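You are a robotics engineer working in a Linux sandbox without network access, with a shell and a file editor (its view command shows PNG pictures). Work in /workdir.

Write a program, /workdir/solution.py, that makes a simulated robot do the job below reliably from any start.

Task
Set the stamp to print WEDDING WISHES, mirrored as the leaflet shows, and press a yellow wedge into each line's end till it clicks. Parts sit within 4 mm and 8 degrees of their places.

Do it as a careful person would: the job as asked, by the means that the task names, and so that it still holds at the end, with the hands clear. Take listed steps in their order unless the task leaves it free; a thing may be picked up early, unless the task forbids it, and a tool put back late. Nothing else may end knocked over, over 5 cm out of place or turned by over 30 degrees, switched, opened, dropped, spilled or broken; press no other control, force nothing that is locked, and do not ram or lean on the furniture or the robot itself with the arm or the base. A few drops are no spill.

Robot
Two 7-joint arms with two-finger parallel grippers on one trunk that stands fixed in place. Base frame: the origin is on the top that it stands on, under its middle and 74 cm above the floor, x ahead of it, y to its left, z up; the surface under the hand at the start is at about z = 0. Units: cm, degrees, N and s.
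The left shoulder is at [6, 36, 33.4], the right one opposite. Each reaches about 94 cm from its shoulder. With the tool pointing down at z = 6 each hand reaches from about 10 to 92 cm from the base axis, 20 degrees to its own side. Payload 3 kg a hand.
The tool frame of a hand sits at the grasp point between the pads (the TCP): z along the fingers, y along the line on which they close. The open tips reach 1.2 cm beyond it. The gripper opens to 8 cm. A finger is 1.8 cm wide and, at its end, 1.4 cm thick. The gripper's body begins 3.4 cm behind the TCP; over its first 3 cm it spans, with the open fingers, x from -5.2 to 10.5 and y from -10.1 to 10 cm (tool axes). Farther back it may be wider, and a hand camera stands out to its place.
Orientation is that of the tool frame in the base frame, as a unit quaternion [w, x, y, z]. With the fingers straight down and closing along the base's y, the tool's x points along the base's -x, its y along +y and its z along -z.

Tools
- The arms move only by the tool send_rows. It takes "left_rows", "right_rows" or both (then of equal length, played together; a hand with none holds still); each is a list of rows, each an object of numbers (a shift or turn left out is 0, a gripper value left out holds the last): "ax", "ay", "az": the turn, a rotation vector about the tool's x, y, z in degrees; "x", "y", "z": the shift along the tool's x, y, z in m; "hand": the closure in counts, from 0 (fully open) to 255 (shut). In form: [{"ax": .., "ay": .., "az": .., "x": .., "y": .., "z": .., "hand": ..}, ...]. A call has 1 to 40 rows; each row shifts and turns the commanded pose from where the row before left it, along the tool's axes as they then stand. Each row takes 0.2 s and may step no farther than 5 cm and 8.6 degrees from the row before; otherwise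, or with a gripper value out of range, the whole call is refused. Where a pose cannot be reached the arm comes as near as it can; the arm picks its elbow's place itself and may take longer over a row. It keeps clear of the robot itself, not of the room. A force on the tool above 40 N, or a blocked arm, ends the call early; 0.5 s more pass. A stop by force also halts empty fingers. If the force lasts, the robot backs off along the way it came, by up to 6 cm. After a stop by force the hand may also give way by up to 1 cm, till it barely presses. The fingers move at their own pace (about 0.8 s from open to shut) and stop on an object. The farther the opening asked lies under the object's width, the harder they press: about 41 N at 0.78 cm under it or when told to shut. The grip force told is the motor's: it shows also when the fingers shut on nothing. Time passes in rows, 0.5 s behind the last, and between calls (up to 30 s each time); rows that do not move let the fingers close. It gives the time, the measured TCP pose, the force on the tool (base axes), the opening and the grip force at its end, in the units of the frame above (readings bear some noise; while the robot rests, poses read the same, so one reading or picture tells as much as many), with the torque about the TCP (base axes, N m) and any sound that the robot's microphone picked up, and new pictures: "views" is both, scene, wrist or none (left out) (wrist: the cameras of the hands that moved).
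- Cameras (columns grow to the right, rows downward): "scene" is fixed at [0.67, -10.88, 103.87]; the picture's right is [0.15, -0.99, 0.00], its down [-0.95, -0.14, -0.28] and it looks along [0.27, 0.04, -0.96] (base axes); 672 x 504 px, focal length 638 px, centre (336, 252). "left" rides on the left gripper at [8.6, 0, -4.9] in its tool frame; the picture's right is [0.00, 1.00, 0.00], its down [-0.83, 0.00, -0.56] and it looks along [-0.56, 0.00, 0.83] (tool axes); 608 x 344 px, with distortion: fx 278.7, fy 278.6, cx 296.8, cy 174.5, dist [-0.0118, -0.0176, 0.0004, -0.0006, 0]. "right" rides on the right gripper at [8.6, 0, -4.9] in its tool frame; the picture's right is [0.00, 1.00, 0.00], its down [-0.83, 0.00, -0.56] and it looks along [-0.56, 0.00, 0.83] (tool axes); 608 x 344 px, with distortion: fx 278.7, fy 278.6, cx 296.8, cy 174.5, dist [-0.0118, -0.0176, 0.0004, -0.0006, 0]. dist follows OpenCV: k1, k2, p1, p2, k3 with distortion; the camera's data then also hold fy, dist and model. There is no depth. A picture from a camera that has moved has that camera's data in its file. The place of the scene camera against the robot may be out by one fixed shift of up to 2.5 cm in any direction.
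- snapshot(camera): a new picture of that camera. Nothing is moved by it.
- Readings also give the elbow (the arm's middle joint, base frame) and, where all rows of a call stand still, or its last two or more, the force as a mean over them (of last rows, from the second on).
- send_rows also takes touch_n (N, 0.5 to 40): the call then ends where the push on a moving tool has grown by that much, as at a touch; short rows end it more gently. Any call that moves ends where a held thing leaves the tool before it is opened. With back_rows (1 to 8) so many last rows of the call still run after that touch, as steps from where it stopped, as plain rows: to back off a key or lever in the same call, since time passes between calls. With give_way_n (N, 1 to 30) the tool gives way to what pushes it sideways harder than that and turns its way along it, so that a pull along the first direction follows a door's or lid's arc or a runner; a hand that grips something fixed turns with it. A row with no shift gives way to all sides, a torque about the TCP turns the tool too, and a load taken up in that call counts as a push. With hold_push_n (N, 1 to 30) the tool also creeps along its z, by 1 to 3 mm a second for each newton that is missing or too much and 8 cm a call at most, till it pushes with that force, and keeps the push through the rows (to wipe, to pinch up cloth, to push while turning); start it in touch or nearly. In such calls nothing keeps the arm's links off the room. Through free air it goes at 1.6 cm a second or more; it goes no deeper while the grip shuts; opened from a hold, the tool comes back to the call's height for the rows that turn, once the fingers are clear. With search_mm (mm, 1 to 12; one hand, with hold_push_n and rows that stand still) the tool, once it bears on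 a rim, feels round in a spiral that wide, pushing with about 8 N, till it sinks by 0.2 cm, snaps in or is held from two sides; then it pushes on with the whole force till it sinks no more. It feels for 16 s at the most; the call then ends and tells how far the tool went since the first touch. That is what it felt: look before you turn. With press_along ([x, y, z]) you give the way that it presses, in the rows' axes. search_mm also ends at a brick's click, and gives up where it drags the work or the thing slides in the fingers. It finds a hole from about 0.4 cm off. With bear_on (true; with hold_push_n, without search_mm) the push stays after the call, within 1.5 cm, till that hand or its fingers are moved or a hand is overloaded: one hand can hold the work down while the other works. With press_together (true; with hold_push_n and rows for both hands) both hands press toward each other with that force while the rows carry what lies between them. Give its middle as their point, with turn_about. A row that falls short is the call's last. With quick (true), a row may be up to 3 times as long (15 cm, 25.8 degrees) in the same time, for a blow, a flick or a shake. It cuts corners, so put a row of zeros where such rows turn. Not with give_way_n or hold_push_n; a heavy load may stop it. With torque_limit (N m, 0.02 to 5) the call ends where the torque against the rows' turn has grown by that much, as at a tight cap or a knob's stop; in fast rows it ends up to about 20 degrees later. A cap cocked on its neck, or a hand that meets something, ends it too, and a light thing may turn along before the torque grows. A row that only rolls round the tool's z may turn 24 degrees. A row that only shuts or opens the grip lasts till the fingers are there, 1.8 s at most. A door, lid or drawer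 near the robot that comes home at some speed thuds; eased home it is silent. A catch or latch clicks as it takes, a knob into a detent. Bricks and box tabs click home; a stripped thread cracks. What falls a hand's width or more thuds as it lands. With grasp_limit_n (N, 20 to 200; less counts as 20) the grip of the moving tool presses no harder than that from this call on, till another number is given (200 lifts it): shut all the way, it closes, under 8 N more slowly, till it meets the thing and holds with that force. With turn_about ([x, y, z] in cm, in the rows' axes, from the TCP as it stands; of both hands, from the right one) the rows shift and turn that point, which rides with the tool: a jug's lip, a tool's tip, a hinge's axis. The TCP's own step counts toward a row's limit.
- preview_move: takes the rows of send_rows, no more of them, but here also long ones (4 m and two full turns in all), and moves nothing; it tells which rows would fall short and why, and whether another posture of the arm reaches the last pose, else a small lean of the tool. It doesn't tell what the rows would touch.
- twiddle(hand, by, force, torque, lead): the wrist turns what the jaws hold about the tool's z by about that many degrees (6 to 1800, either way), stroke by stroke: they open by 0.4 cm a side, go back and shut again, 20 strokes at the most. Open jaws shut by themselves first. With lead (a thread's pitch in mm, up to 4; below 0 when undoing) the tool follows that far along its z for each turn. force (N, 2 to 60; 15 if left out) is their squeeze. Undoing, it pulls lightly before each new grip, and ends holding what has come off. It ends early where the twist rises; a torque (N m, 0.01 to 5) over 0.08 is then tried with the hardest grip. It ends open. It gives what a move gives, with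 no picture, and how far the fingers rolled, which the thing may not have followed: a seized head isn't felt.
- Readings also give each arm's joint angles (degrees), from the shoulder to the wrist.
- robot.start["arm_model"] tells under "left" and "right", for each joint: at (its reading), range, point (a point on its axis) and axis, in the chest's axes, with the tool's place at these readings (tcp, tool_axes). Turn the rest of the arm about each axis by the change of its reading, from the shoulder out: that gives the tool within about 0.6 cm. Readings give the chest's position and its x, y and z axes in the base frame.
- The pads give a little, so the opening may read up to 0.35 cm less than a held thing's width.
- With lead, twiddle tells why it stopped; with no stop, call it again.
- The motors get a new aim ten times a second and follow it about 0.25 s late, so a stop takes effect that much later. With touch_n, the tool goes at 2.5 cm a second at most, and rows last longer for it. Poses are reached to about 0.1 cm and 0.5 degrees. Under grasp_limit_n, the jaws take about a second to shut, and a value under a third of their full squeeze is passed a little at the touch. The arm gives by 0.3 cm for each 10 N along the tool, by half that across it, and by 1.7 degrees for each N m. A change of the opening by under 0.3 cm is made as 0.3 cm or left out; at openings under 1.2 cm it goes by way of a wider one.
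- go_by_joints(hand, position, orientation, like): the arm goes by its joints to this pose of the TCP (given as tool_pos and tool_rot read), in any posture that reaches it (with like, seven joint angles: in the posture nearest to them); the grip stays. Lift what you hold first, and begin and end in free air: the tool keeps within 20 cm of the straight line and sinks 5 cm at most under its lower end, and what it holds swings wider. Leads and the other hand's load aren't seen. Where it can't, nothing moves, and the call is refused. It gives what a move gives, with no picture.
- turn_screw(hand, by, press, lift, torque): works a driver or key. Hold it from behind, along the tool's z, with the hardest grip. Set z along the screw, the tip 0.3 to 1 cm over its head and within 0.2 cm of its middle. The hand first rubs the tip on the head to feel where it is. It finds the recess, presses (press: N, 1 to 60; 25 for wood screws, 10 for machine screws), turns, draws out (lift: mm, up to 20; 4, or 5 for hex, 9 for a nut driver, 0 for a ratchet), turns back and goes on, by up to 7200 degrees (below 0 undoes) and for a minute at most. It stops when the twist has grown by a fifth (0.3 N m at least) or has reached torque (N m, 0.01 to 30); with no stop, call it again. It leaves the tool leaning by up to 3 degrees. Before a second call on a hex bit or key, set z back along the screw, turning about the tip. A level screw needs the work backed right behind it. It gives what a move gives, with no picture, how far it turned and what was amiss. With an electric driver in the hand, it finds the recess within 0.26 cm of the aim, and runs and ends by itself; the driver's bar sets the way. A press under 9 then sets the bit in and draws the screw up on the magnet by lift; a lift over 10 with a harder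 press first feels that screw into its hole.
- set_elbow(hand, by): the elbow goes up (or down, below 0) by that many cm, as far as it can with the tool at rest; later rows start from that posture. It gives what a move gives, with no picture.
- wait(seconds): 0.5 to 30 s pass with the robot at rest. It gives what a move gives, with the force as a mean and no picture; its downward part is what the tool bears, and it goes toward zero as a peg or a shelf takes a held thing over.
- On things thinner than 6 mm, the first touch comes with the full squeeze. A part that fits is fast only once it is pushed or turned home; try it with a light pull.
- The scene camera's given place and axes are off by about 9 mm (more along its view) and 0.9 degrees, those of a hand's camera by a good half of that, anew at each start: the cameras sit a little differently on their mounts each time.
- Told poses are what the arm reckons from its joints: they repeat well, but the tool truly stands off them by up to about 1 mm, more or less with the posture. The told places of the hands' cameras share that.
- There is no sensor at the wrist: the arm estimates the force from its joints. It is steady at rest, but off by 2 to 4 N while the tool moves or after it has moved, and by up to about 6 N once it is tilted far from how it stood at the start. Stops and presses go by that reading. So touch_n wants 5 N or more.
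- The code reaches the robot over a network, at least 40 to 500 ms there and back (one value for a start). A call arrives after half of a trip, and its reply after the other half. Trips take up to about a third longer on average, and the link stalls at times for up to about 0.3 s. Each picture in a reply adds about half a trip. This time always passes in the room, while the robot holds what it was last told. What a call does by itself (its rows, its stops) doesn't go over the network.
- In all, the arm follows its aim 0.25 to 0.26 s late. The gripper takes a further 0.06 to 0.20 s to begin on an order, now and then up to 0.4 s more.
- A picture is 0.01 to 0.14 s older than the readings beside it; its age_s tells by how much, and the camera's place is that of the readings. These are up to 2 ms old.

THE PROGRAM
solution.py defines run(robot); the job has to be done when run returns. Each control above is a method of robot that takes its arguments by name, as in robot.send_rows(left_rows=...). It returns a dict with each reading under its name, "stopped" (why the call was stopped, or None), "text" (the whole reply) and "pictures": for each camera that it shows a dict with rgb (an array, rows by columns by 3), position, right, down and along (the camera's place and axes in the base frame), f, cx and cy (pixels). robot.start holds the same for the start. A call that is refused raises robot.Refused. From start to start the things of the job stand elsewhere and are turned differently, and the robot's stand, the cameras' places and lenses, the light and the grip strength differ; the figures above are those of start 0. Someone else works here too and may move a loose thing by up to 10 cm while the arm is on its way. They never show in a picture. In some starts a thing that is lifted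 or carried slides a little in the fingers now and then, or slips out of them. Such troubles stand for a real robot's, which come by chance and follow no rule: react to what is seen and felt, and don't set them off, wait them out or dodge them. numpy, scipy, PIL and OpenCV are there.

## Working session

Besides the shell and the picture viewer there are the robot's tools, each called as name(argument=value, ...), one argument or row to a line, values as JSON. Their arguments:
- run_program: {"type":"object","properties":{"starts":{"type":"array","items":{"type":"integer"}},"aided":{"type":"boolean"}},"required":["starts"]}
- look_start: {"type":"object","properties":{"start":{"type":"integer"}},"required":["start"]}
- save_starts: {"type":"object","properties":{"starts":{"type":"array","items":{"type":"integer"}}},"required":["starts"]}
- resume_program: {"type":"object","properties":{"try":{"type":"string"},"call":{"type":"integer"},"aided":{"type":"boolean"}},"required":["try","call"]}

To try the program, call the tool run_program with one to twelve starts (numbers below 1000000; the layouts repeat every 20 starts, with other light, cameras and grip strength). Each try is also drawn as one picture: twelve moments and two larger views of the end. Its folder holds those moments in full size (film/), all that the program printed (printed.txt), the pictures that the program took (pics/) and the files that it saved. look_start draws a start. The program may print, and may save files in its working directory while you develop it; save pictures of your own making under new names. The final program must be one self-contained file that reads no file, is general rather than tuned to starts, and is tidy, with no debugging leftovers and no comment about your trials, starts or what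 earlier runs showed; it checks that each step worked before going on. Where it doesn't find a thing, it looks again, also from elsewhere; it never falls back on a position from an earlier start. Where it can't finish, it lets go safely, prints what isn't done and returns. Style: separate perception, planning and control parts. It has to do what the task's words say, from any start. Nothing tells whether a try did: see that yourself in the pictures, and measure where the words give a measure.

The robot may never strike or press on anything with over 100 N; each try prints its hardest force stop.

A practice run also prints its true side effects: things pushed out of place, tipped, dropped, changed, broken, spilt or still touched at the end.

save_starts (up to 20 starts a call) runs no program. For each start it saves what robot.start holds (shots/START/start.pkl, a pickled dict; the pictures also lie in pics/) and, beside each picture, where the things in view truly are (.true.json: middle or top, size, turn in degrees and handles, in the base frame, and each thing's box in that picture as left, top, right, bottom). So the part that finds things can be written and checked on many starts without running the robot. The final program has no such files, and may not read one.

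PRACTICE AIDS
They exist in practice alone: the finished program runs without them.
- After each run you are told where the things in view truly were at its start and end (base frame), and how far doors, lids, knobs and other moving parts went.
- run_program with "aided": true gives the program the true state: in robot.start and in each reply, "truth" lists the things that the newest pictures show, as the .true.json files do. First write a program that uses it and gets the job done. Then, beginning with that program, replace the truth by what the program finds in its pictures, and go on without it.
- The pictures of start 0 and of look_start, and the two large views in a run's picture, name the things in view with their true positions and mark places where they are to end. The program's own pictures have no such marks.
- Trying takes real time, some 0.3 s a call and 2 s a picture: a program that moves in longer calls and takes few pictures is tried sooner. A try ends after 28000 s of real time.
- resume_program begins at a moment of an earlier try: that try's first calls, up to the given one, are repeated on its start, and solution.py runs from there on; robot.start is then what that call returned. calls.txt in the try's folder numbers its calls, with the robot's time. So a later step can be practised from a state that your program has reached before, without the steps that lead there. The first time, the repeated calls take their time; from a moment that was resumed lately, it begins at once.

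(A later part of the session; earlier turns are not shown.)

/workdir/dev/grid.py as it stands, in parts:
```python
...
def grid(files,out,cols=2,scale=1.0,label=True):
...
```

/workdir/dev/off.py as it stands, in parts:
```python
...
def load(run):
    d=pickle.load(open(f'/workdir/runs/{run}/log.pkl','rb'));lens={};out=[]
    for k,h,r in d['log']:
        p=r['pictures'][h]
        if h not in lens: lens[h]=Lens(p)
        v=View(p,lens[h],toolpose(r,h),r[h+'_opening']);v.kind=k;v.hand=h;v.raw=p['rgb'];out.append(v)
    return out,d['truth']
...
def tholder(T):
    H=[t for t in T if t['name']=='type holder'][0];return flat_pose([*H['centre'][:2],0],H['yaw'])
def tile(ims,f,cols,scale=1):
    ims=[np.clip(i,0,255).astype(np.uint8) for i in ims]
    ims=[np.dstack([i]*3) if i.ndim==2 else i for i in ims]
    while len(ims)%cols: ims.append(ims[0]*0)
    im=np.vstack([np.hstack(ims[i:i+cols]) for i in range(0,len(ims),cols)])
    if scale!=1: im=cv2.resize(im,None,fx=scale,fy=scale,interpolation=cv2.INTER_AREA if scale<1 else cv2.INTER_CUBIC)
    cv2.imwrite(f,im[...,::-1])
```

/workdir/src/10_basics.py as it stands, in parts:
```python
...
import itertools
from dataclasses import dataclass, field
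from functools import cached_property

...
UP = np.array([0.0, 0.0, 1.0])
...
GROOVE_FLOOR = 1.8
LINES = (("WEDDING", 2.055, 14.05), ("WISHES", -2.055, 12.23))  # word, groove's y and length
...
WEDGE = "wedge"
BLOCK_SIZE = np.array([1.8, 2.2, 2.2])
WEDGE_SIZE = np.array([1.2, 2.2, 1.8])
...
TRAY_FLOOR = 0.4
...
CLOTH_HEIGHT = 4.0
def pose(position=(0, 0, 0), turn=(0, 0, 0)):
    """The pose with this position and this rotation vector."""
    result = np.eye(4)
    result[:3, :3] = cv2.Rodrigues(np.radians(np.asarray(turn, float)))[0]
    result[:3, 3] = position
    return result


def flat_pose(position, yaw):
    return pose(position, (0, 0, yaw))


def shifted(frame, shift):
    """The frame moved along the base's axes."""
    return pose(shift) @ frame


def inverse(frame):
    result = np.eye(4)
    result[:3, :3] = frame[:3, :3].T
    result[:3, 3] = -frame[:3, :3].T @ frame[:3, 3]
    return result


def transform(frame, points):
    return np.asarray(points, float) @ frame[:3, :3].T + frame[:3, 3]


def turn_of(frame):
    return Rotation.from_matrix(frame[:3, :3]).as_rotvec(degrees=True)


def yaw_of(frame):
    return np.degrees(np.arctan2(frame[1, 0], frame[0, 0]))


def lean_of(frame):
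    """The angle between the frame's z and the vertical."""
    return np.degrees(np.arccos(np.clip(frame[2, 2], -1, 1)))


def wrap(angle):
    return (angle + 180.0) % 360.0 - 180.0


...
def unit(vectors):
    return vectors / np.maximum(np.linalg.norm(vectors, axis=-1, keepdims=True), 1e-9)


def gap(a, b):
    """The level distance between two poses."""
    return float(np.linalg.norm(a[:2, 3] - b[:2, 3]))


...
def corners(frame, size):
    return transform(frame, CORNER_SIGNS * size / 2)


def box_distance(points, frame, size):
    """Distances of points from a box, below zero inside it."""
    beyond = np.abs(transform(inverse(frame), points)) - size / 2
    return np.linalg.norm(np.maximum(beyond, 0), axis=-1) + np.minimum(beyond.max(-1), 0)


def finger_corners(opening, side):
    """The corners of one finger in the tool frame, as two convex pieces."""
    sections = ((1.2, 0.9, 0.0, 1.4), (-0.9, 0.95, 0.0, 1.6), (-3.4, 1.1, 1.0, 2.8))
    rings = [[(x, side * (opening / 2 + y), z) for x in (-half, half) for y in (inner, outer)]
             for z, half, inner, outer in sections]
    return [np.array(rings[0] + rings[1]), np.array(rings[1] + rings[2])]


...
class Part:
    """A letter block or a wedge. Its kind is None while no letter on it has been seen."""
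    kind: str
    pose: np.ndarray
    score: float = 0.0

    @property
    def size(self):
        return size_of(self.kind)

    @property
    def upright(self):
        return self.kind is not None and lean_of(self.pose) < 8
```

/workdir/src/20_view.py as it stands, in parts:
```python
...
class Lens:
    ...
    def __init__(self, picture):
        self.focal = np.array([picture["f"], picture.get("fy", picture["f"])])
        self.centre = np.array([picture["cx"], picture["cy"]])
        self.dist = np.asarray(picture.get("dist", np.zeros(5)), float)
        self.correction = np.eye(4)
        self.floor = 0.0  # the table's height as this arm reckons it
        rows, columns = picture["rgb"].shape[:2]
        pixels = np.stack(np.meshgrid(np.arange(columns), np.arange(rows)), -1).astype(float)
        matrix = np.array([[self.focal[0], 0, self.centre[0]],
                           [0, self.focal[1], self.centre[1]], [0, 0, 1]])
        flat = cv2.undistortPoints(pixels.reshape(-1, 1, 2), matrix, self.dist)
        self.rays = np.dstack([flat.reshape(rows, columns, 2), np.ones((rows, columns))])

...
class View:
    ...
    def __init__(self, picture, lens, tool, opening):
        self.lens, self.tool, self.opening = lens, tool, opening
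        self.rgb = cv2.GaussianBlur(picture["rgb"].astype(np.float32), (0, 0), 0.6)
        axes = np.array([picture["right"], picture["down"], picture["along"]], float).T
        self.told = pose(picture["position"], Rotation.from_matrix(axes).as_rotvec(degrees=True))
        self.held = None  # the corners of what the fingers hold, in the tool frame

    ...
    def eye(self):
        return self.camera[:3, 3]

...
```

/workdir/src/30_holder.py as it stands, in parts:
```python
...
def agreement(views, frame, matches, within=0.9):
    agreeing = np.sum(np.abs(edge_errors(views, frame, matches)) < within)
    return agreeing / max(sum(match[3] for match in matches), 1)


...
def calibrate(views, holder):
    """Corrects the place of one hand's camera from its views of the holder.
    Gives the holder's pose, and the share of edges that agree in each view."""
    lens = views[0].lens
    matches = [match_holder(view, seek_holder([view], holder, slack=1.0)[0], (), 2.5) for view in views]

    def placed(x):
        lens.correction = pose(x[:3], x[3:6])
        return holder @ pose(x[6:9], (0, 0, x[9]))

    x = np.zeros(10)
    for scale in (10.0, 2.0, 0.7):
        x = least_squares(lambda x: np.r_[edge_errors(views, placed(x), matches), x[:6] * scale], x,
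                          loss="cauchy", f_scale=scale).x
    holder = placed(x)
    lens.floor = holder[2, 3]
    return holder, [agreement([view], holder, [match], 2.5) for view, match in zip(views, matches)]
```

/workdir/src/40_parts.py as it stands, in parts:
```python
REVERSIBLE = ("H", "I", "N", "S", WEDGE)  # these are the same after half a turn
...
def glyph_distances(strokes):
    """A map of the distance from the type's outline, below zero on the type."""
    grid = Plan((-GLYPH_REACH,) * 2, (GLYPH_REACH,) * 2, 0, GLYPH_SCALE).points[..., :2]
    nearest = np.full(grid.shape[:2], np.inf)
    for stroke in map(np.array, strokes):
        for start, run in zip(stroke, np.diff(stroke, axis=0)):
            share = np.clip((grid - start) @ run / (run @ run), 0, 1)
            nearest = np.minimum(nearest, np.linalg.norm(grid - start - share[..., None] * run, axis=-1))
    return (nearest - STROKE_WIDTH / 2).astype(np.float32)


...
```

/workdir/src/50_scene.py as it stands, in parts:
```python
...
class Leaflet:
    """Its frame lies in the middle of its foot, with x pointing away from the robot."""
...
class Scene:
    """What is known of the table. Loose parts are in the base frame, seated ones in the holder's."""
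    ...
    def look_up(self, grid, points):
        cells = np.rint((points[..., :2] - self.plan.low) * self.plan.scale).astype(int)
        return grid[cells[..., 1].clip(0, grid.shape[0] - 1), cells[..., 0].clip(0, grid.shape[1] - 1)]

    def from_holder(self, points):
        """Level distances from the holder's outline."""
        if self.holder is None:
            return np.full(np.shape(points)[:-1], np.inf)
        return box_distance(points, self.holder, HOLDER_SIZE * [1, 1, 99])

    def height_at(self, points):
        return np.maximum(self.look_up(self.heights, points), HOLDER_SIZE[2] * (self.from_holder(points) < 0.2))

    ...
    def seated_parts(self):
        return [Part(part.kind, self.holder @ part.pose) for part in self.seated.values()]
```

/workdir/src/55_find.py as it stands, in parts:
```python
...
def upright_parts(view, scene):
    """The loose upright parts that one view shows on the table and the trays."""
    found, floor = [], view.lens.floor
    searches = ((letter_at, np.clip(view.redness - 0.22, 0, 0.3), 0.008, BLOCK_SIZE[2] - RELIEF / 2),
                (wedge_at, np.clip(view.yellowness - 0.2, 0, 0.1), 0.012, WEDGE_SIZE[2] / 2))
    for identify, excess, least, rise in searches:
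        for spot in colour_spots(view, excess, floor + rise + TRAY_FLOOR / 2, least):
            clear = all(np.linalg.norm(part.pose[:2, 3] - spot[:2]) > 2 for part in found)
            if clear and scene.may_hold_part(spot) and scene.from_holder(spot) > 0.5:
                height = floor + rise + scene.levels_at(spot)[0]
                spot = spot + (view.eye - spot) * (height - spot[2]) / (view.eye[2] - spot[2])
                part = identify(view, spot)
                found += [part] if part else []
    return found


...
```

```bash
cd /workdir && df -h . | tail -1 && python3 - <<'E'
import re
p='src/20_view.py';s=open(p).read()
s=s.replace('''        self.floor = 0.0  # the table's height as this arm reckons it
''','''        self.floor = 0.0  # the table's height as this arm reckons it, taken off all its poses
''')
s=s.replace('''        self.lens, self.tool, self.opening = lens, tool, opening
''','''        self.lens, self.told_tool, self.opening = lens, tool, opening
''')
s=s.replace('''        self.told = pose(picture''','''        self.told_camera = pose(picture''')
s=s.replace('''    @property
    def camera(self):
        return self.told @ self.lens.correction
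''','''    @property
    def tool(self):
        return shifted(self.told_tool, -self.lens.floor * UP)

    @property
    def camera(self):
        return shifted(self.told_camera @ self.lens.correction, -self.lens.floor * UP)
''')
open(p,'w').write(s)
p='src/30_holder.py';s=open(p).read()
s=s.replace('''    lens.floor = holder[2, 3]
    return holder, [agreement([view], holder, [match], 2.5) for view, match in zip(views, matches)]
''','''    lens.floor += holder[2, 3]
    holder[2, 3] = 0
    return holder, [agreement([view], holder, [match], 2.5) for view, match in zip(views, matches)]
''')
open(p,'w').write(s)
p='src/55_find.py';s=open(p).read()
s=s.replace("    found, floor = [], view.lens.floor\n","    found = []\n").replace("floor + rise + TRAY_FLOOR / 2","rise + TRAY_FLOOR / 2").replace("height = floor + rise +","height = rise +")
open(p,'w').write(s)
p='src/10_basics.py';s=open(p).read()
s=s.replace("from dataclasses import dataclass, field\n","from collections import Counter\nfrom dataclasses import dataclass\n")
s=s.replace('''def finger_corners(''','''def rod_distance(points, start, end):
    """Distances of points from the line between two ends."""
    run = np.subtract(end, start)
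    share = np.clip((points - start) @ run / (run @ run), 0, 1)
    return np.linalg.norm(points - start - share[..., None] * run, axis=-1)


def settled(frame, size, level):
    """Where a box comes to rest on this level, when it drops onto its lowest face."""
    k = np.argmax(np.abs(frame[2, :3]))
    normal = frame[:3, k] * np.sign(frame[2, k])
    turn = unit(np.cross(normal, UP)) * np.degrees(np.arccos(min(normal[2], 1.0)))
    return pose((*frame[:2, 3], level + size[k] / 2), turn) @ pose(turn=turn_of(frame))


def finger_corners(''')
s=s.replace('''        return self.kind is not None and lean_of(self.pose) < 8
''','''        return self.kind is not None and lean_of(self.pose) < 8

    def seen_from(self, frame):
        """This part in another frame; the given one is its present frame as seen from there."""
        return Part(self.kind, frame @ self.pose, self.score)


def list_slots():
    """The parts as they are to sit in the holder's frame, in the order of the job."""
    letters, wedges = [], []
    for word, y, length in LINES:
        for k, letter in enumerate(word):
            x = length / 2 - (k + 0.5) * BLOCK_SIZE[0]
            letters.append(Part(letter, pose((x, y, GROOVE_FLOOR + BLOCK_SIZE[2] / 2))))
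        wedges.append(Part(WEDGE, pose((-len(word) * BLOCK_SIZE[0] / 2, y, GROOVE_FLOOR + WEDGE_SIZE[2] / 2))))
    return letters + wedges


SLOTS = list_slots()
''').replace("def seen_from(self, frame):\n        \"\"\"This part in another frame; the given one is its present frame as seen from there.\"\"\"","def carried_by(self, frame):\n        \"\"\"This part, given in a frame, as seen from outside of that frame.\"\"\"")
open(p,'w').write(s)
p='src/40_parts.py';s=open(p).read()
s=s.replace('''    nearest = np.full(grid.shape[:2], np.inf)
    for stroke in map(np.array, strokes):
        for start, run in zip(stroke, np.diff(stroke, axis=0)):
            share = np.clip((grid - start) @ run / (run @ run), 0, 1)
            nearest = np.minimum(nearest, np.linalg.norm(grid - start - share[..., None] * run, axis=-1))
''','''    nearest = np.min([rod_distance(grid, start, end)
                      for stroke in strokes for start, end in zip(stroke, stroke[1:])], 0)
''')
open(p,'w').write(s)
p='src/50_scene.py';s=open(p).read()
s=s.replace("return [Part(part.kind, self.holder @ part.pose) for part in self.seated.values()]","return [part.carried_by(self.holder) for part in self.seated.values()]")
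open(p,'w').write(s)
E
cat > src/60_plan.py <<'E'
# =====================================================================================
# Planning
# =====================================================================================
# A stance is a tool pose whose closing line is level, as (x, y, z, yaw, pitch). At pitch 0 the
# fingers point down; above 0 the wrist leans toward the yaw, and the camera rises.

CAMERA_PLACE = np.array([8.6, 0, -4.9])
CAMERA_TILT = 34.0
APPROACH = 4.5  # the hand comes straight down onto a thing from at least this far above
FINGER_PLAY = 0.8  # it opens this much wider than a part to take it
SHELF_EDGE, SHELF_HEIGHT, BACK_WALL, SIDE_WALLS = 45.0, 59.0, 68.0, 70.0
HAND_BOXES = (((-2.2, -10.1, -6), (2.2, 10.1, -3.4)), ((-3.3, -10.3, -11), (3.3, 10.3, -6)),
              ((-5.3, -2.7, -8.5), (-3, 2.7, -3.9)), ((6.3, -2.5, -9), (12, 2.5, -4.9)))
WRIST_BOX = ((-5, -5, -29.5), (5, 5, -11))


def tool_poses(stances):
    stances = np.asarray(stances, float)
    yaw, pitch = np.radians(stances[..., 3:4]), np.radians(stances[..., 4:5])
    out = np.concatenate([np.cos(yaw), np.sin(yaw), 0 * yaw], -1)
    columns = (np.sin(pitch) * UP - np.cos(pitch) * out, np.cross(UP, out),
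               -np.cos(pitch) * UP - np.sin(pitch) * out, stances[..., :3])
    tools = np.tile(np.eye(4), (*stances.shape[:-1], 1, 1))
    tools[..., :3, :] = np.stack(columns, -1)
    return tools


def effort(start, goal):
    """The length of the way between stances, with three degrees counting as a cm."""
    change = np.subtract(goal, start)
    return np.linalg.norm(change[..., :3], axis=-1) + np.linalg.norm(change[..., 3:], axis=-1) / 3


def stances_between(start, goal, step=3.0, turn=7.5):
    change = np.subtract(goal, start)
    count = max(1, np.linalg.norm(change[:3]) / step, np.linalg.norm(change[3:]) / turn)
    return np.linspace(start, goal, int(np.ceil(count)) + 1)[1:]


def lattice(low, high, spacing):
    axes = [np.linspace(a, b, int(np.ceil(abs(b - a) / spacing)) + 1) for a, b in zip(low, high)]
    return np.array(list(itertools.product(*axes)))


HAND_POINTS = np.vstack([lattice(*box, 2.2) for box in HAND_BOXES] + [lattice(*WRIST_BOX, 5)])
FINGER_POINTS = np.vstack([lattice((-0.9, 0, -0.9), (0.9, 1.5, 1.2), 0.55),
                           lattice((-1.1, 0, -3.4), (1.1, 2.8, -0.9), 1.4)])


def finger_points(opening):
    finger = FINGER_POINTS + [0, opening / 2, 0]
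    return np.vstack([finger, finger * [1, -1, 1]])


class Arm:
    """One arm as the planner knows it: what it reaches, and where its links are."""
    UPPER_ARM, FOREARM, FOREARM_BEND, WRIST_OFFSET, HAND_LENGTH = 32.66, 39.28, 12.1, 8.8, 20.7

    def __init__(self, name):
        self.name, self.side = name, 1 if name == "left" else -1
        self.shoulder = np.array([6.0, 36.0 * self.side, 33.4])
        self.park = np.array([30.0, 56.0 * self.side, 38.0, 40.0 * self.side, 0.0])
        self.stance = self.park

    def azimuth(self, points):
        return np.degrees(np.arctan2(points[..., 1] - self.shoulder[1], points[..., 0] - self.shoulder[0]))

    def unwound(self, stances):
        """The stances with their yaws counted as the last joint's range has it."""
        stances = np.array(stances, float)
        middle = self.azimuth(stances) - 45 * self.side
        stances[..., 3] = middle + wrap(stances[..., 3] - middle)
        return stances

    def stance_of(self, tool):
        angles = np.arctan2([-tool[0, 1], tool[2, 0]], [tool[1, 1], -tool[2, 2]])
        return self.unwound([*tool[:3, 3], *np.degrees(angles)])

    def posture(self, stances):
        """The places of elbow, wrist and flange with the elbow up, and how far (about in cm)
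        the arm stays from its limits."""
        def dot(a, b):
            return np.sum(a * b, -1, keepdims=True)

        x, y, z, position = np.moveaxis(tool_poses(stances)[..., :3, :], -1, 0)
        flange = position - self.HAND_LENGTH * z
        forearm = outward = unit((flange - self.shoulder) * [1, 1, 0])
        for _ in range(4):
            offset = unit(forearm - dot(forearm, z) * z)
            offset *= np.where(dot(offset, outward) < 0, -1, 1)
            wrist = flange - self.WRIST_OFFSET * offset
            span = np.linalg.norm(wrist - self.shoulder, axis=-1, keepdims=True)
            line = (wrist - self.shoulder) / span
            above = unit(UP - dot(UP, line) * line)
            along = (self.UPPER_ARM ** 2 - self.FOREARM ** 2 + span ** 2) / (2 * span)
            rise = np.sqrt(np.maximum(self.UPPER_ARM ** 2 - along ** 2, 0))
            dip = np.arctan2(rise, span - along) + np.radians(self.FOREARM_BEND)
            forearm = np.cos(dip) * line - np.sin(dip) * above
        bend = np.degrees(np.arctan2(dot(forearm, offset), dot(forearm, z)))[..., 0]
        rough = stances[..., 3] - self.azimuth(flange)
        twist = np.degrees(np.arctan2(-dot(offset, y), -dot(offset, x)))[..., 0]
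        twist = self.side * (rough + wrap(twist - rough))
        ease = np.min([span[..., 0] - 22.5, 69 - span[..., 0], (bend - 9) / 3,
                       (139 - np.abs(twist + 45)) / 5, 10 * dot(offset, outward)[..., 0] - 3], 0)
        return self.shoulder + along * line + rise * above, wrist, flange, ease

    def base_distance(self, points):
        foot = self.shoulder * [1, 1, 0]
        return np.min([rod_distance(points, foot, foot + 10 * UP) - 8.0,
                       rod_distance(points, foot, self.shoulder) - 6.5,
                       np.linalg.norm(points - self.shoulder, axis=-1) - 12.0], 0)

    def distance(self, points):
        """Distances of points from the whole arm as it stands."""
        elbow, wrist, flange, _ = self.posture(self.stance)
        tool = tool_poses(self.stance)
        rods = ((self.shoulder, elbow, 8.0), (elbow, wrist, 8.0), (wrist, flange, 8.0),
                (flange, tool[:3, 3], 5.0), (*transform(tool, [(0, -7, -7), (0, 7, -7)]), 5.0),
                (*transform(tool, [(0, 0, -7), (9, 0, -7)]), 4.0))
        return np.min([self.base_distance(points)]
                      + [rod_distance(points, start, end) - radius for start, end, radius in rods], 0)


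class Space:
    """Where an arm may go, given the scene and the other arm."""

    def __init__(self, scene, arm, other):
        self.scene, self.arm, self.other = scene, arm, other

    def room(self, points):
        """Distances from the leaflet, the walls, the shelf, the camera's mast and the other arm."""
        x, y, z = np.moveaxis(points, -1, 0)
        mast = np.hypot(x - 6, y) - np.where(z < 10, 6.5, 3.5)
        return np.min([self.scene.leaflet.distance(points), BACK_WALL - x, SIDE_WALLS - np.abs(y), mast,
                       np.maximum(SHELF_EDGE - x, SHELF_HEIGHT - z), self.other.distance(points) - 1.5], 0)

    def freedom(self, stances):
        """For each stance, by how much it keeps off the arm's limits and all that is tall."""
        stances = np.atleast_2d(stances)
        elbow, wrist, _, margins = self.arm.posture(stances)
        near = margins > -3
        hand = self.placed(stances[near], np.vstack([HAND_POINTS, finger_points(3.0)[::12]]))
        forearm = np.moveaxis(np.linspace(elbow[near], wrist[near], 6), 0, 1)
        margins[near] = np.min([margins[near], (self.room(forearm) - 7.5).min(1),
                                np.minimum(self.room(hand), self.arm.base_distance(hand)).min(1) - 1.5], 0)
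        return margins

    def clearance(self, stances, opening, ignore=None):
        """For each stance, by how much the hand keeps off all that lies on the table."""
        stances, fingers = np.atleast_2d(stances), finger_points(opening)
        points = self.placed(stances, np.vstack([fingers, HAND_POINTS]))
        low = points[..., 2] < 8
        spare = points[low][:, 2] - self.scene.height_at(points[low])
        for part in self.scene.loose + self.scene.seated_parts():
            if part is not ignore and np.linalg.norm(stances[:, :3] - part.pose[:3, 3], axis=1).min() < 15:
                spare = np.minimum(spare, box_distance(points[low], part.pose, part.size))
        margins = np.full(low.shape, 5.0)
        margins[low] = spare
        return (margins - np.where(np.arange(low.shape[1]) < len(fingers), 0.25, 0.7)).min(1)

    @staticmethod
    def placed(stances, points):
        tools = tool_poses(stances)
        return points @ tools[:, :3, :3].transpose(0, 2, 1) + tools[:, None, :3, 3]

    def above(self, stances):
        """The stances from which the hand comes down onto these."""
        tops = [part.pose[2, 3] + 1.5 for part in self.scene.loose]
        raised = np.array(stances, float)
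        raised[..., 2] = np.maximum(raised[..., 2] + APPROACH, max(tops + [CLOTH_HEIGHT]) + 3.6)
        return raised

    def reach(self, stances):
        """The freedom of stances that are come down onto."""
        return np.minimum(self.freedom(stances), self.freedom(self.above(stances)))

    def route(self, start, goal):
        """The corners of a free way from start to goal, the goal included, or None."""
        least = min(0.0, self.freedom(start)[0] - 0.1)

        def free(a, b):
            return self.freedom(stances_between(a, b, 3.0, 12.0)).min() >= least

        if free(start, goal):
            return [goal]
        height = max(min(start[2], goal[2]), self.above(np.zeros(5))[2])
        turns = [(yaw, pitch) for yaw in np.linspace(start[3], goal[3], 3) for pitch in {0.0, start[4], goal[4]}]
        hubs = np.array([(*place, *turn) for place in lattice((22, -48, height), (43, 48, height + 7), 7)
                         for turn in turns])
        hubs = hubs[np.argsort(effort(start, hubs) + effort(hubs, goal))][:600]
        firsts, lasts = [], []
        for hub in hubs[self.freedom(hubs) > 0.5][:120]:
            there, on = free(start, hub), free(hub, goal)
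            if there and on:
                return [hub, goal]
            firsts, lasts = firsts + [hub] * int(there), lasts + [hub] * int(on)
        pairs = itertools.product(firsts[::4], lasts[::4])
        return next(([first, last, goal] for first, last in pairs if free(first, last)), None)

    def vantage(self, target, yaw, slant, distance, leeway=60):
        """A free stance from which the camera looks at the target about as asked: with this yaw
        (give or take the leeway), so many degrees off the vertical, from this distance. Or None."""
        changes = np.array(list(itertools.product(range(-leeway, leeway + 1, 15), (0, 10, 20, -10), (0, 3, -3))))
        changes = changes[np.argsort(np.abs(changes) @ [1, 2.5, 6], kind="stable")]
        yaws, slants, distances = (changes + [yaw, slant, distance]).T
        stances = np.c_[np.zeros((len(yaws), 3)), yaws, CAMERA_TILT - slants]
        along = pose(turn=(0, -CAMERA_TILT, 0))[:3, 2]
        stances[:, :3] = target - np.einsum("nij,nj->ni", tool_poses(stances)[:, :3, :3],
                                            CAMERA_PLACE + distances[:, None] * along)
        stances = self.arm.unwound(stances[stances[:, 2] >= self.above(np.zeros(5))[2]])
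        return next(iter(stances[self.freedom(stances) > 0]), None)


E
cat > src/65_moves.py <<'E'
# ---- Which part to take next, how, and where to put it ----

PITCHES = (0, 15, -15, 30, -25, 45)
TIPPING = {45: -25, -25: 45}  # a part that is taken and let go at these pitches drops onto its next face
SEAT_GRIPS = {False: (-0.25, 0, 1.37), True: (-0.4, 0, 1.45)}  # the TCP in a block's and a wedge's frame


@dataclass
class Move:
    """Taking a part at one stance, and letting it go at another: in its slot, or on the table."""
    space: Space
    part: Part
    take: np.ndarray
    put: np.ndarray
    seats: bool = False

    @property
    def held(self):
        return self.part.carried_by(inverse(tool_poses(self.take)))


def width_of(held):
    """The width of a part, given in the tool frame, between the fingers."""
    return float(held.size[np.argmax(np.abs(held.pose[1, :3]))])


class Planner:
    def __init__(self, scene, spaces):
        self.scene, self.spaces = scene, spaces

    def moves(self, slot):
        """The moves that bring a part to this slot or nearer to it, the best first."""
        parts = sorted((part for part in self.scene.loose if part.kind == slot.kind),
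                       key=lambda part: lean_of(part.pose))
        rated = [option for part in parts if part.upright for option in self.seatings(part, slot, part)]
        yield from (move for _, move in sorted(rated, key=lambda option: -option[0]))
        for part in parts:
            if not part.upright:
                yield from self.shifts(part, lambda then: lean_of(then.pose) < lean_of(part.pose) - 45, True)
            yield from self.shifts(part, lambda then: self.leads_on(then, slot, part))
        for part in parts:
            for other in self.scene.loose:
                if other is not part and gap(other.pose, part.pose) < 6:
                    yield from self.shifts(other)
            yield from self.shifts(part, lambda then: gap(then.pose, self.scene.holder)
                                   < gap(part.pose, self.scene.holder) - 5)

    def leads_on(self, part, slot, former):
        """Whether a part that lay at this pose could be seated or tipped from there."""
        if part.upright:
            return any(rating > 1.0 for rating, _ in self.seatings(part, slot, former))
        return any(lean_of(tipped @ part.pose) < lean_of(part.pose) - 45
                   for space in self.spaces for take in self.takes(space, part, TIPPING, former)
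                   for tipped in [tool_poses([*take[:4], TIPPING[take[4]]]) @ inverse(tool_poses(take))])

    def seatings(self, part, slot, ignore):
        """The moves that take an upright part straight to its slot, as (rating, move)."""
        options = []
        turns = (0, 180) if part.kind in REVERSIBLE else (0,)
        for space, flip in itertools.product(self.spaces, (0, 180)):
            grip = tool_poses([*SEAT_GRIPS[part.kind == WEDGE], flip, 0])
            put = space.arm.stance_of(self.scene.holder @ slot.pose @ grip)
            takes = [space.arm.stance_of(flat_pose(part.pose[:3, 3], yaw_of(part.pose) + turn) @ grip)
                     for turn in turns]
            reach = space.reach([put] + takes)
            for take, ease in zip(takes, np.minimum(reach[1:], reach[0])):
                spare = space.clearance(take, part.size[1] + FINGER_PLAY, ignore)[0] if ease > 0 else -1
                if spare > 0:
                    rating = min(ease, 3) - effort(take, put) / 100 + 0.3 * (slot.kind != WEDGE or flip == 0)
                    options.append((rating + 0.7, Move(space, part, take, put, True)))
        return options

    @staticmethod
    def takes(space, part, pitches, ignore):
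        """The stances at which this arm can take the part, across either of its level axes."""
        level = corners(part.pose, part.size)[:, 2].min()
        axis = part.pose[:3, np.argmin(np.abs(part.pose[2, :3]))]
        yaw = np.degrees(np.arctan2(axis[1], axis[0]))
        stances = space.arm.unwound([(*part.pose[:2, 3], level + height, yaw + quarter, pitch)
                                     for height in (1.95, 2.6) for pitch in pitches
                                     for quarter in (0, 90, 180, 270)])
        for take in stances[space.reach(stances) > 0]:
            held = part.carried_by(inverse(tool_poses(take)))
            if space.clearance(take, width_of(held) + FINGER_PLAY, ignore)[0] > 0:
                yield take

    def shifts(self, part, wanted=lambda then: True, tip=False):
        """The moves that set a part down on a plain spot, so that it then lies as wanted."""
        options = [(space, take) for space in self.spaces
                   for take in self.takes(space, part, TIPPING if tip else PITCHES, part)]
        options.sort(key=lambda option: abs(option[1][4]) / 10 + 3 * option[1][2]
                     - min(option[0].reach(option[1])[0], 3))
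        for space, take in options:
            held = part.carried_by(inverse(tool_poses(take)))
            put = self.resting_stance(space, held, TIPPING[take[4]] if tip else take[4], take, wanted, part)
            if put is not None:
                yield Move(space, part, take, put)

    def resting_stance(self, space, held, pitch, near, wanted=lambda then: True, ignore=None):
        """A stance at this pitch that sets the held part on a plain spot, as wanted. Or None."""
        drop = corners(tool_poses([0, 0, 0, 0, pitch]) @ held.pose, held.size)[:, 2].min()
        stances = space.arm.unwound([(*spot[:2], spot[2] - drop, yaw, pitch)
                                     for spot in self.plain_spots(ignore) for yaw in range(0, 360, 30)])
        stances = stances[space.arm.posture(stances)[3] > 1.0]
        stances = stances[np.argsort(effort(near, stances) / 2
                                     + np.linalg.norm(stances[:, :2] - (31, 0), axis=1))][:360]
        for batch in np.array_split(stances, len(stances) // 30 + 1)[:len(stances)]:
            batch = batch[space.reach(batch) > 0.5]
            for put in batch:
                then = Part(held.kind, settled(tool_poses(put) @ held.pose, held.size, put[2] + drop))
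                if space.clearance(put, width_of(held) + FINGER_PLAY, ignore)[0] > 0 and wanted(then):
                    return put
        return None

    def plain_spots(self, ignore):
        """Level places with no rim, cloth, holder or part near them."""
        spots = lattice((16, -48, 0), (46, 48, 0), 3)
        spots[:, 2] = self.scene.look_up(self.scene.levels, spots)
        around = spots[:, None] + lattice((-3, -3, 0), (3, 3, 0), 1)
        plain = (np.abs(self.scene.height_at(around) - spots[:, 2:]).max(1) < 0.1)
        plain &= self.scene.from_holder(spots) > 5
        for part in self.scene.loose:
            plain &= (np.linalg.norm(spots[:, :2] - part.pose[:2, 3], axis=1) > 6) | (part is ignore)
        return spots[plain]


E
python3 dev/t11.py 2>&1 | grep -v '^    ' | cut -c1-220; cat > dev/layouts.py <<'E'
import json,glob,pickle
from off import *
def kind(t): return WEDGE if 'wedge' in t['name'] else t['name'][7].upper()
def truth(s):
    seen={}
    for f in glob.glob(f'/workdir/shots/{s}/pics/*.true.json'):
        for t in json.load(open(f))['things']: seen[(t['name'],tuple(t['centre']))]=t
    return list(seen.values())
E
python3 - <<'E'
import sys;sys.path.insert(0,'/workdir/dev')
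from layouts import *
print([t for t in truth(7) if t['tilt']]); print([t for t in truth(16) if 'leaf' in t['name']])
E
```

```text
/dev/vda        252G  1.9G   80G   3% /
008_start4 2.4 mean [ 0.03 -0.1   0.    0.19  0.99] max [0.06 0.14 0.   0.9  0.99] min 0.97 [] []
009_start5 3.1 mean [-0.07 -0.06  0.    0.2   0.98] max [0.15 0.15 0.   1.77 1.  ] min 0.97 [] []
009_start7 2.1 mean [-0.02 -0.04  0.    0.36  0.99] max [0.18 0.09 0.   1.37 0.99] min 0.98 [('MISS', 'I', [19.6, 38.8, 0.9]), ('MISS', 'W', [51.2, -32.1, 1.1])] []
009_start15 2.2 mean [-0.05  0.03  0.    0.16  0.99] max [0.12 0.08 0.   1.54 1.  ] min 0.98 [] []
009_start17 3.0 mean [-0.04 -0.07  0.   -0.25  0.99] max [0.09 0.14 0.   1.46 1.  ] min 0.97 [] []
009_start22 2.2 mean [ 0.12 -0.02  0.    0.33  0.99] max [0.22 0.11 0.   2.11 0.99] min 0.99 [] []
009_start26 2.4 mean [ 0.01 -0.03  0.   -0.07  0.99] max [0.11 0.11 0.   1.25 0.99] min 0.97 [] []
009_start28 2.5 mean [0.06 0.01 0.   0.18 0.99] max [0.12 0.12 0.   1.54 0.99] min 0.96 [] []
009_start34 2.5 mean [-0.1   0.02  0.    0.41  0.99] max [0.18 0.09 0.   1.77 0.99] min 0.98 [] []
009_start43 2.2 mean [-0.08 -0.05  0.   -0.16  0.99] max [0.17 0.13 0.   1.39 1.  ] min 0.98 [] []
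[{'name': 'letter i block', 'centre': [19.6, 38.8, 0.9], 'size': [1.8, 2.2, 2.2], 'yaw': 7.0, 'tilt': 90, 'foot_top_z': [0.0, 1.8]}]
[{'name': 'stamp leaflet', 'centre': [61.3, -8.0, 13.3], 'size': [42.0, 19.3, 26.5], 'yaw': -88.0, 'tilt': 0, 'foot_top_z': [0.0, 26.5], 'box': [-20, 4, 483, 366]}]
```

```bash
cd /workdir && cat > dev/t20.py <<'E'
from layouts import *
import sys
for s in (map(int,sys.argv[1:]) if sys.argv[1:] else range(20)):
    T=truth(s);sc=Scene();sc.holder=tholder(T)
    for t in T:
        if t['name'].startswith('letter') or 'wedge' in t['name']:
            P=flat_pose(t['centre'],t['yaw'])
            if t['tilt']: P=P@pose(turn=(0,90,0))
            sc.loose.append(Part(kind(t),P))
    g=[p for p in sc.loose if p.kind=='G'][0]
    sc.leaflet=Leaflet(flat_pose((46 if s==13 else 51.5,g.pose[1,3]-30,0),0))
    L,R=Arm('left'),Arm('right');sp=[Space(sc,L,R),Space(sc,R,L)];pl=Planner(sc,sp)
    out=[];t0=time.time()
    for slot in SLOTS:
        for k in range(5):
            mv=None
            for m in pl.moves(slot):
                a=m.space.arm;m.space.other.stance=m.space.other.park
                r1=m.space.route(a.stance,m.space.above(m.take));r2=m.space.route(m.space.above(m.take),m.space.above(m.put))
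                if r1 and r2: mv=m;break
                out.append('noroute')
            if mv is None: out.append(slot.kind+' NONE');break
            a=mv.space.arm
            tag=mv.part.kind[0 if mv.part.kind!=WEDGE else 1]+a.name[0]+('' if len(r1)+len(r2)==2 else f'v{len(r1)}{len(r2)}')
            sc.loose.remove(mv.part)
            if mv.seats:
                sc.seated[slot]=slot;out.append(tag);break
            new=Part(mv.part.kind,settled(tool_poses(mv.put)@mv.held.pose,mv.part.size,0));sc.loose.append(new)
            out.append(f'[{tag} {mv.take.round().astype(int).tolist()}>{mv.put.round().astype(int).tolist()}]')
    print(s,round(time.time()-t0,1),' '.join(out))
E
cd dev && python3 t20.py
```

```text
0 5.2 [Wr [29, -44, 3, 6, 30]>[31, 0, 3, 0, 30]] Wlv21 [Erv21 [24, 29, 2, -20, 30]>[31, 0, 2, -30, 30]] Elv21 [Dr [36, -51, 2, -88, 15]>[34, 0, 2, -60, 15]] Dlv21 [Drv21 [35, 15, 2, 56, 0]>[37, 3, 2, 60, 0]] Dlv21 [Irv21 [26, 23, 2, 47, 0]>[34, 3, 2, 60, 0]] Ilv21 [Nr [36, -37, 2, 6, 15]>[31, 0, 2, 0, 15]] Nlv21 Gr [Wrv21 [48, -46, 2, 24, 15]>[34, 0, 2, 30, 15]] Wlv21 [Irv21 [25, 12, 2, -9, 0]>[34, 3, 2, 0, 0]] Ilv21 [Srv12 [29, -51, 2, 11, 15]>[31, 0, 2, 0, 15]] Slv21 [Hr [36, -44, 2, -1, 15]>[34, 0, 2, 0, 15]] Hlv21 Erv21 Srv21 elv21 [er [43, 6, 2, 0, 0]>[34, 3, 2, 0, 0]] erv21
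1 5.9 [Wlv21 [29, -34, 2, -86, 0]>[28, -9, 2, -60, 0]] Wlv21 Er Dr [Dr [36, -42, 2, 0, 15]>[25, -6, 2, 30, 15]] Dlv21 Irv21 Nlv21 [Gr [43, 22, 2, -5, 0]>[40, 9, 2, 150, 0]] Gl [Wr [44, -51, 2, -44, 15]>[25, -6, 2, -30, 15]] Wlv21 Irv21 Srv21 Hlv21 Erv21 [Sr [29, -42, 2, 9, 30]>[25, -6, 2, 0, 30]] Slv21 elv21 [er [43, 15, 2, 2, 0]>[31, 6, 2, 0, 0]] erv21
2 4.0 Wlv21 Erv21 Dlv21 [Dl [25, 53, 2, 32, 30]>[40, 6, 2, 30, 30]] Dr Irv21 Nl [Gl [41, 33, 2, -7, 15]>[40, 6, 2, 0, 15]] Gr Wl [Irv21 [23, 28, 2, 195, -25]>[28, 18, 2, 210, -25]] Irv21 [Slv21 [27, -31, 2, -180, -25]>[34, -12, 2, -180, -25]] Slv21 [Hlv21 [35, -25, 2, -102, 0]>[40, -6, 2, -90, 0]] Hr [El [24, 43, 2, -4, 45]>[28, 24, 2, -30, 45]] Erv21 [Sl [36, 50, 2, 28, 15]>[40, 6, 2, 30, 15]] Sr er [elv21 [30, -17, 2, -99, 0]>[40, -3, 2, -90, 0]] er
3 7.4 [Wlv21 [28, -24, 2, -84, 0]>[43, -6, 2, -30, 0]] Wr [Erv21 [24, 33, 2, 195, -15]>[22, 6, 2, 180, -15]] Erv21 Drv21 [Dlv21 [35, -31, 2, -88, 0]>[43, -6, 2, -30, 0]] Dr [Il [37, 36, 2, -1, 15]>[22, 9, 2, 0, 15]] Irv21 Nlv21 [Gl [43, 34, 2, -7, 15]>[22, 6, 2, -30, 15]] Grv21 [Wl [41, -29, 2, -221, 0]>[40, -9, 2, -210, 0]] Wr [Ilv12 [34, 42, 2, 45, 15]>[22, 12, 2, 30, 15]] Irv21 Slv21 Hlv21 [Erv21 [22, 27, 2, 198, -25]>[25, 18, 2, 180, -25]] Erv21 [Slv12 [28, 53, 2, 70, 15]>[31, 21, 2, 60, 15]] Srv21 elv21 [er [43, 26, 2, 0, 0]>[37, 21, 2, 0, 0]] er
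4 5.6 Wrv12 Erv21 Dr [Dr [36, -46, 2, 0, 15]>[37, -15, 2, 30, 15]] Dl [Irv21 [29, 28, 2, 187, -15]>[37, 6, 2, 180, -15]] Ilv21 Nlv21 [Gr [43, 18, 2, -7, 0]>[40, 6, 2, 60, 0]] Gl [Wr [29, -40, 3, 4, 30]>[31, -18, 3, 0, 30]] Wlv21 Irv21 [Sr [29, -46, 2, 9, 30]>[37, -15, 2, 0, 30]] Sl [Hr [36, -40, 2, -3, 15]>[37, -15, 2, 0, 15]] Hl [Erv21 [27, 15, 2, 169, 0]>[40, 3, 2, 180, 0]] El [Sl [37, 34, 2, 36, 15]>[37, 6, 2, 30, 15]] Slv21 elv21 [er [43, 12, 2, 0, 0]>[40, 6, 2, 0, 0]] el
5 3.8 Wlv21 Erv21 Dlv21 [Il [25, 39, 3, -5, 45]>[28, 9, 3, 0, 45]] [Drv21 [27, 35, 2, 195, -15]>[34, 12, 2, 180, -15]] Drv21 Irv21 Nl [Gl [43, 34, 2, -7, 15]>[28, 6, 2, 0, 15]] Grv21 [Wr [41, -42, 2, 33, 15]>[34, -12, 2, 30, 15]] Wlv21 [Il [28, 44, 2, 37, 30]>[28, 12, 2, 30, 30]] Irv21 Slv21 Hlv21 [El [28, 49, 2, -14, 30]>[28, 9, 2, -30, 30]] Erv21 Srv21 elv21 [er [43, 26, 2, 0, 0]>[28, 6, 2, 0, 0]] erv21
6 4.5 [Wlv21 [28, -20, 2, -80, 0]>[43, -9, 2, -30, 0]] Wr Er Drv21 [Dlv21 [36, -26, 2, -84, 0]>[31, -6, 2, -30, 0]] Dlv21 [Il [37, 56, 2, -23, 15]>[25, 3, 2, -30, 15]] Irv21 Nlv21 [Gl [44, 38, 2, -4, 15]>[25, 6, 2, -30, 15]] Grv21 Wl [Ilv12 [26, 48, 2, 81, 30]>[31, 18, 2, 60, 30]] Irv21 Slv21 Hlv21 [Elv12 [33, 46, 2, -20, 15]>[25, 3, 2, -30, 15]] Erv21 [Sl [29, 43, 2, -8, 30]>[25, 6, 2, 0, 30]] Srv21 elv21 [er [44, 31, 2, 3, -15]>[37, 24, 2, 0, -15]] er
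7 3.2 Wlv21 [Er [38, 24, 2, 155, 0]>[31, 6, 2, 150, 0]] Erv21 [Dr [35, -38, 2, -2, 15]>[28, -12, 2, 0, 15]] Dlv21 [Dl [38, 46, 2, -11, 15]>[31, 6, 2, 0, 15]] Drv21 Ir Nlv21 Gr [Wr [51, -32, 2, 52, 0]>[31, 6, 2, 60, 0]] Wrv21 I NONE Srv21 Hlv21 [El [26, 39, 2, 21, 45]>[25, 9, 2, 30, 45]] Erv21 [Sr [28, -38, 2, 7, 30]>[25, -12, 2, 0, 30]] Slv21 elv21 [er [43, 22, 2, 0, 0]>[31, 6, 2, 0, 0]] erv21
8 6.0 [Wr [28, -39, 3, 12, 30]>[31, 3, 3, 0, 30]] Wrv21 Erv21 Drv21 [Dr [36, -45, 2, -82, 15]>[34, 3, 2, -60, 15]] Dlv21 Irv21 Nlv21 [Gr [42, 15, 2, -16, 0]>[34, 3, 2, 0, 0]] Glv21 [Wr [40, -43, 2, 19, 15]>[37, 0, 2, 30, 15]] Wlv21 [Irv21 [23, 36, 2, 157, -25]>[34, 3, 2, 210, -25]] Ilv21 [Srv21 [27, 28, 2, 137, 0]>[34, 3, 2, 150, 0]] Slv21 [Hr [36, -38, 2, 5, 15]>[25, -3, 2, 0, 15]] Hlv21 [Erv21 [28, 35, 2, 80, 0]>[34, 3, 2, 90, 0]] Elv21 [Sr [30, -46, 2, 17, 30]>[37, 0, 2, 30, 30]] Slv21 el [elv21 [28, -32, 2, -172, -15]>[37, 0, 2, -180, -15]] elv21
9 6.3 [Wr [27, -45, 3, 3, 30]>[31, -21, 3, -30, 30]] Wlv21 [Er [37, 21, 2, 103, 0]>[34, 3, 2, 120, 0]] Elv21 [Dr [34, -52, 2, -91, 15]>[40, -3, 2, -60, 15]] Dl [Drv21 [25, 22, 2, -14, 0]>[34, 3, 2, -30, 0]] Dlv21 [Ilv21 [23, 31, 2, -39, 45]>[34, 3, 2, 30, 45]] Ilv21 [Nr [34, -38, 2, 3, 15]>[40, -3, 2, 0, 15]] Nl Gl [Wr [42, -51, 2, 38, 15]>[40, -3, 2, 30, 15]] Wl [Irv21 [28, 8, 2, 159, 0]>[34, 3, 2, 150, 0]] Ilv21 [Sr [27, -52, 2, 8, 30]>[34, 3, 2, 30, 30]] Slv21 [Hr [34, -45, 2, -4, 15]>[40, -3, 2, 0, 15]] Hl [Elv21 [20, 7, 2, -174, -15]>[34, 3, 2, -180, -15]] Elv21 [Srv21 [36, 16, 2, 132, 0]>[34, 3, 2, 120, 0]] Slv21 [er [43, 6, 2, 0, 0]>[37, 3, 2, 0, 0]] elv21 [er [28, -38, 2, -1, 30]>[37, 3, 2, 0, 30]] elv21
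10 10.0 Wlv21 Erv21 [Dr [36, -42, 2, 0, 15]>[28, 3, 2, 0, 15]] Drv21 [Dl [24, 39, 3, 27, 45]>[25, 3, 3, 30, 45]] Drv21 Irv21 Nlv21 Gr [Wrv12 [37, -50, 2, 28, 15]>[25, -12, 2, 30, 15]] Wlv21 [Irv21 [26, 28, 2, 208, -25]>[28, 9, 2, 210, -25]] Irv21 Srv21 Hlv21 [El [35, 40, 2, -36, 15]>[28, 3, 2, -30, 15]] Erv21 [Sr [29, -42, 2, 9, 30]>[25, 3, 2, 0, 30]] Srv21 elv21 [el [43, 16, 2, 0, 15]>[25, -12, 2, 0, 15]] elv21
11 5.9 [Wr [29, -41, 3, 6, 30]>[31, 3, 3, 0, 30]] Wrv21 Erv21 Drv21 [Dr [36, -48, 2, -88, 15]>[34, 3, 2, -60, 15]] Dlv21 [Ir [39, 25, 2, 66, 0]>[34, 3, 2, 60, 0]] Ilv21 Nlv21 [Gr [43, 18, 2, -7, 0]>[34, 3, 2, 60, 0]] Glv21 [Wr [43, -45, 2, -81, 15]>[37, 3, 2, -60, 15]] Wlv21 [Irv21 [25, 18, 2, 144, 0]>[34, 3, 2, 150, 0]] Ilv21 [Sr [29, -48, 2, 11, 30]>[37, 3, 2, 0, 30]] Slv21 [Hr [36, -41, 2, -1, 15]>[37, 3, 2, 0, 15]] Hlv21 [Erv21 [31, 22, 2, 178, 0]>[37, 3, 2, 180, 0]] Elv21 [Srv21 [25, 12, 2, 76, 0]>[34, 3, 2, 60, 0]] Slv21 elv21 [er [43, 12, 2, 0, 0]>[37, 3, 2, 0, 0]] elv21
12 9.2 [Wr [41, -44, 2, -12, 15]>[37, -3, 2, 0, 15]] Wlv21 [Erv21 [28, 33, 2, 46, 0]>[37, 3, 2, 60, 0]] Elv21 [Dl [38, 42, 2, 75, 15]>[37, 3, 2, 60, 15]] Dlv21 [Dr [34, -43, 2, -5, 15]>[37, -3, 2, -60, 15]] Dlv21 [Ir [39, 19, 2, -12, 0]>[37, 3, 2, 0, 0]] Ilv21 Nlv21 [Gr [43, 24, 2, -7, 0]>[37, 3, 2, 60, 0]] Glv21 [Wlv21 [28, -35, 2, -1, 15]>[37, -3, 2, -60, 15]] Wlv21 [Irv21 [22, 34, 2, 194, -25]>[37, 3, 2, 210, -25]] Ilv21 [Sr [27, -42, 2, 4, 30]>[37, -3, 2, 0, 30]] Slv21 [Hr [35, -36, 2, -8, 15]>[37, -3, 2, 0, 15]] Hlv21 [Er [38, 27, 2, -5, 0]>[37, 3, 2, 60, 0]] Elv21 [Srv21 [33, 21, 2, -2, 0]>[37, 3, 2, 0, 0]] Slv21 elv21 [er [43, 16, 2, 0, 0]>[37, 3, 2, 0, 0]] elv21
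13 26.7 [Wr [39, -42, 2, -64, 15]>[34, 3, 2, -60, 15]] Wlv21 [Elv21 [34, 43, 2, -68, 15]>[37, 3, 2, -150, 15]] Elv21 [Dr [30, -46, 2, -3, 30]>[34, 3, 2, 0, 30]] Dlv21 [Drv21 [27, 23, 2, 17, 0]>[34, 3, 2, 90, 0]] Dlv21 [Ilv21 [20, 27, 2, -71, 45]>[37, 3, 2, -150, 45]] Ilv21 Nlv21 [Gr [37, 22, 2, -7, 0]>[34, 3, 2, 0, 0]] Glv21 W NONE [Ilv21 [25, 43, 2, 14, 30]>[34, 3, 2, 0, 30]] Ilv21 [Sr [23, -45, 2, 6, 45]>[28, -27, 2, -60, 45]] Slv21 [Hr [30, -39, 2, -6, 30]>[34, 3, 2, 0, 30]] Hlv21 E NONE [Srv21 [25, 29, 2, 221, -25]>[34, 3, 2, 120, -25]] Slv21 [er [37, 15, 2, 0, 0]>[34, 3, 2, 0, 0]] elv21 [elv21 [24, -31, 2, -183, -25]>[28, -30, 2, -180, -25]] elv21
14 5.3 Wlv21 [Erv21 [25, 29, 2, 143, -15]>[34, 12, 2, 150, -15]] Erv21 Drv21 [Dlv21 [36, -32, 2, -84, 0]>[40, -6, 2, -90, 0]] Dr Ir [Nlv21 [34, -18, 2, -80, 0]>[40, -6, 2, -90, 0]] Nr [Gl [43, 34, 2, -7, 15]>[34, 12, 2, 0, 15]] Grv21 Wl Irv21 Slv21 Hlv21 [El [38, 41, 2, 7, 15]>[40, 9, 2, -30, 15]] Er [Srv21 [22, 35, 2, 183, -25]>[34, 12, 2, 180, -25]] Srv21 [er [43, 26, 2, 0, 0]>[34, 12, 2, 0, 0]] erv21 [elv21 [28, -19, 2, -84, 0]>[40, -3, 2, -90, 0]] er
15 15.3 [Wr [51, -34, 2, 37, 0]>[31, 6, 2, 30, 0]] Wrv21 [El [32, 38, 2, 23, 30]>[28, 3, 2, 30, 30]] Erv21 [Drv21 [25, 32, 2, 169, -15]>[28, 6, 2, 180, -15]] Drv21 [Dr [35, -43, 2, -3, 15]>[31, 6, 2, 30, 15]] Drv21 [Irv21 [27, 24, 2, 39, 0]>[40, 9, 2, 30, 0]] Il Nlv21 [Gr [43, 24, 2, -7, 0]>[40, 9, 2, 120, 0]] Gl [Wlv21 [28, -35, 2, -89, 0]>[25, -18, 2, -60, 0]] Wlv21 [Ilv21 [21, 17, 2, -57, 30]>[28, 6, 2, -60, 30]] Irv21 Sr [Hlv21 [35, -36, 2, -96, -15]>[31, 6, 2, -120, -15]] Hrv21 [El [27, 40, 2, 23, 30]>[40, 9, 2, 30, 30]] El [Sr [28, -42, 2, 6, 30]>[28, -21, 2, 0, 30]] Slv21 elv21 [el [43, 16, 2, 0, 15]>[40, -15, 2, 0, 15]] el
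16 4.9 [Wr [28, -38, 3, 9, 30]>[34, -18, 3, 0, 30]] Wlv21 [Er [38, 17, 2, 228, 0]>[34, 3, 2, 210, 0]] Elv21 [Dr [36, -45, 2, 5, 15]>[34, -18, 2, 0, 15]] Dlv21 [Dr [36, 24, 2, 9, 0]>[34, 3, 2, -30, 0]] Dlv21 [Irv21 [25, 30, 2, 197, -25]>[34, 3, 2, 210, -25]] Ilv21 Nlv21 Gr [Wr [40, -34, 2, -17, 15]>[34, -18, 2, -30, 15]] Wlv21 I NONE [Sr [29, -46, 2, 14, 30]>[34, 3, 2, 30, 30]] Slv21 [Hr [35, -38, 2, 2, 15]>[37, -18, 2, 0, 15]] Hl Erv21 [Slv21 [22, 34, 2, 36, 45]>[31, 6, 2, 30, 45]] Srv21 elv21 [er [43, 16, 2, 0, 0]>[31, 3, 2, 0, 0]] erv21
17 5.3 [Wr [29, -39, 3, 5, 30]>[31, 0, 3, -30, 30]] Wlv21 [El [30, 42, 2, -41, 30]>[31, 0, 2, -30, 30]] Elv21 [Dr [39, 16, 2, 26, 0]>[34, 3, 2, 30, 0]] Dlv21 [Dr [36, -46, 2, 1, 15]>[31, 0, 2, 0, 15]] Dlv21 [Irv21 [26, 34, 2, 143, -15]>[31, 0, 2, 150, -15]] Ilv21 Nlv21 [Gr [43, 24, 2, -7, 0]>[37, 3, 2, 0, 0]] Glv21 [Wr [40, -45, 2, -35, 15]>[31, 0, 2, -30, 15]] Wlv21 [Irv21 [33, 17, 2, 0, 0]>[34, 3, 2, 0, 0]] Ilv21 [Sr [29, -46, 2, 10, 30]>[31, 0, 2, 0, 30]] Slv21 [Hr [36, -39, 2, -2, 15]>[31, 0, 2, 0, 15]] Hlv21 [Elv21 [21, 28, 2, -67, 45]>[34, 3, 2, -60, 45]] Elv21 [Sl [23, 42, 2, 27, 45]>[31, 0, 2, 30, 45]] Slv21 elv21 [er [43, 16, 2, 0, 0]>[37, 3, 2, 0, 0]] elv21
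18 4.3 Wlv21 [El [31, 40, 2, -37, 30]>[31, 3, 2, -30, 30]] Erv21 [Dr [35, -44, 2, -6, 15]>[31, 0, 2, 0, 15]] Drv21 [Dl [37, 41, 2, -25, 15]>[31, 0, 2, -30, 15]] Drv21 Irv21 Nlv21 [Gr [42, 23, 2, -7, 0]>[40, 6, 2, 60, 0]] Gl [Wr [41, -45, 2, -5, 15]>[28, -3, 2, 0, 15]] Wlv21 Ir Srv21 [Hr [36, -37, 2, -9, 15]>[31, 0, 2, -30, 15]] Hlv21 E NONE [Sr [28, -43, 2, 3, 30]>[25, -3, 2, 0, 30]] Slv21 elv21 el
19 4.7 Wlv21 [Elv21 [25, 27, 2, -79, 45]>[31, -6, 2, -90, 45]] Elv21 Drv21 Dlv21 [Ir [26, 37, 2, -55, 30]>[25, 15, 2, -60, 30]] Irv21 Nl [Gl [43, 34, 2, -7, 15]>[34, 15, 2, 0, 15]] Grv21 [Wr [41, -35, 2, 1, 15]>[40, -6, 2, 0, 15]] Wr [Il [24, 41, 2, -1, 45]>[34, 15, 2, 0, 45]] Irv21 [Slv21 [27, -32, 2, -177, -25]>[37, -6, 2, -210, -25]] Srv21 [Hlv21 [35, -25, 2, -99, 0]>[37, -6, 2, -90, 0]] Hrv21 [Erv21 [25, 31, 2, 156, -25]>[34, 15, 2, 150, -25]] Erv21 [Slv12 [28, 53, 2, 74, 15]>[31, 15, 2, 60, 15]] Srv21 elv21 [er [43, 26, 2, 0, 0]>[34, 15, 2, 0, 0]] erv21
```

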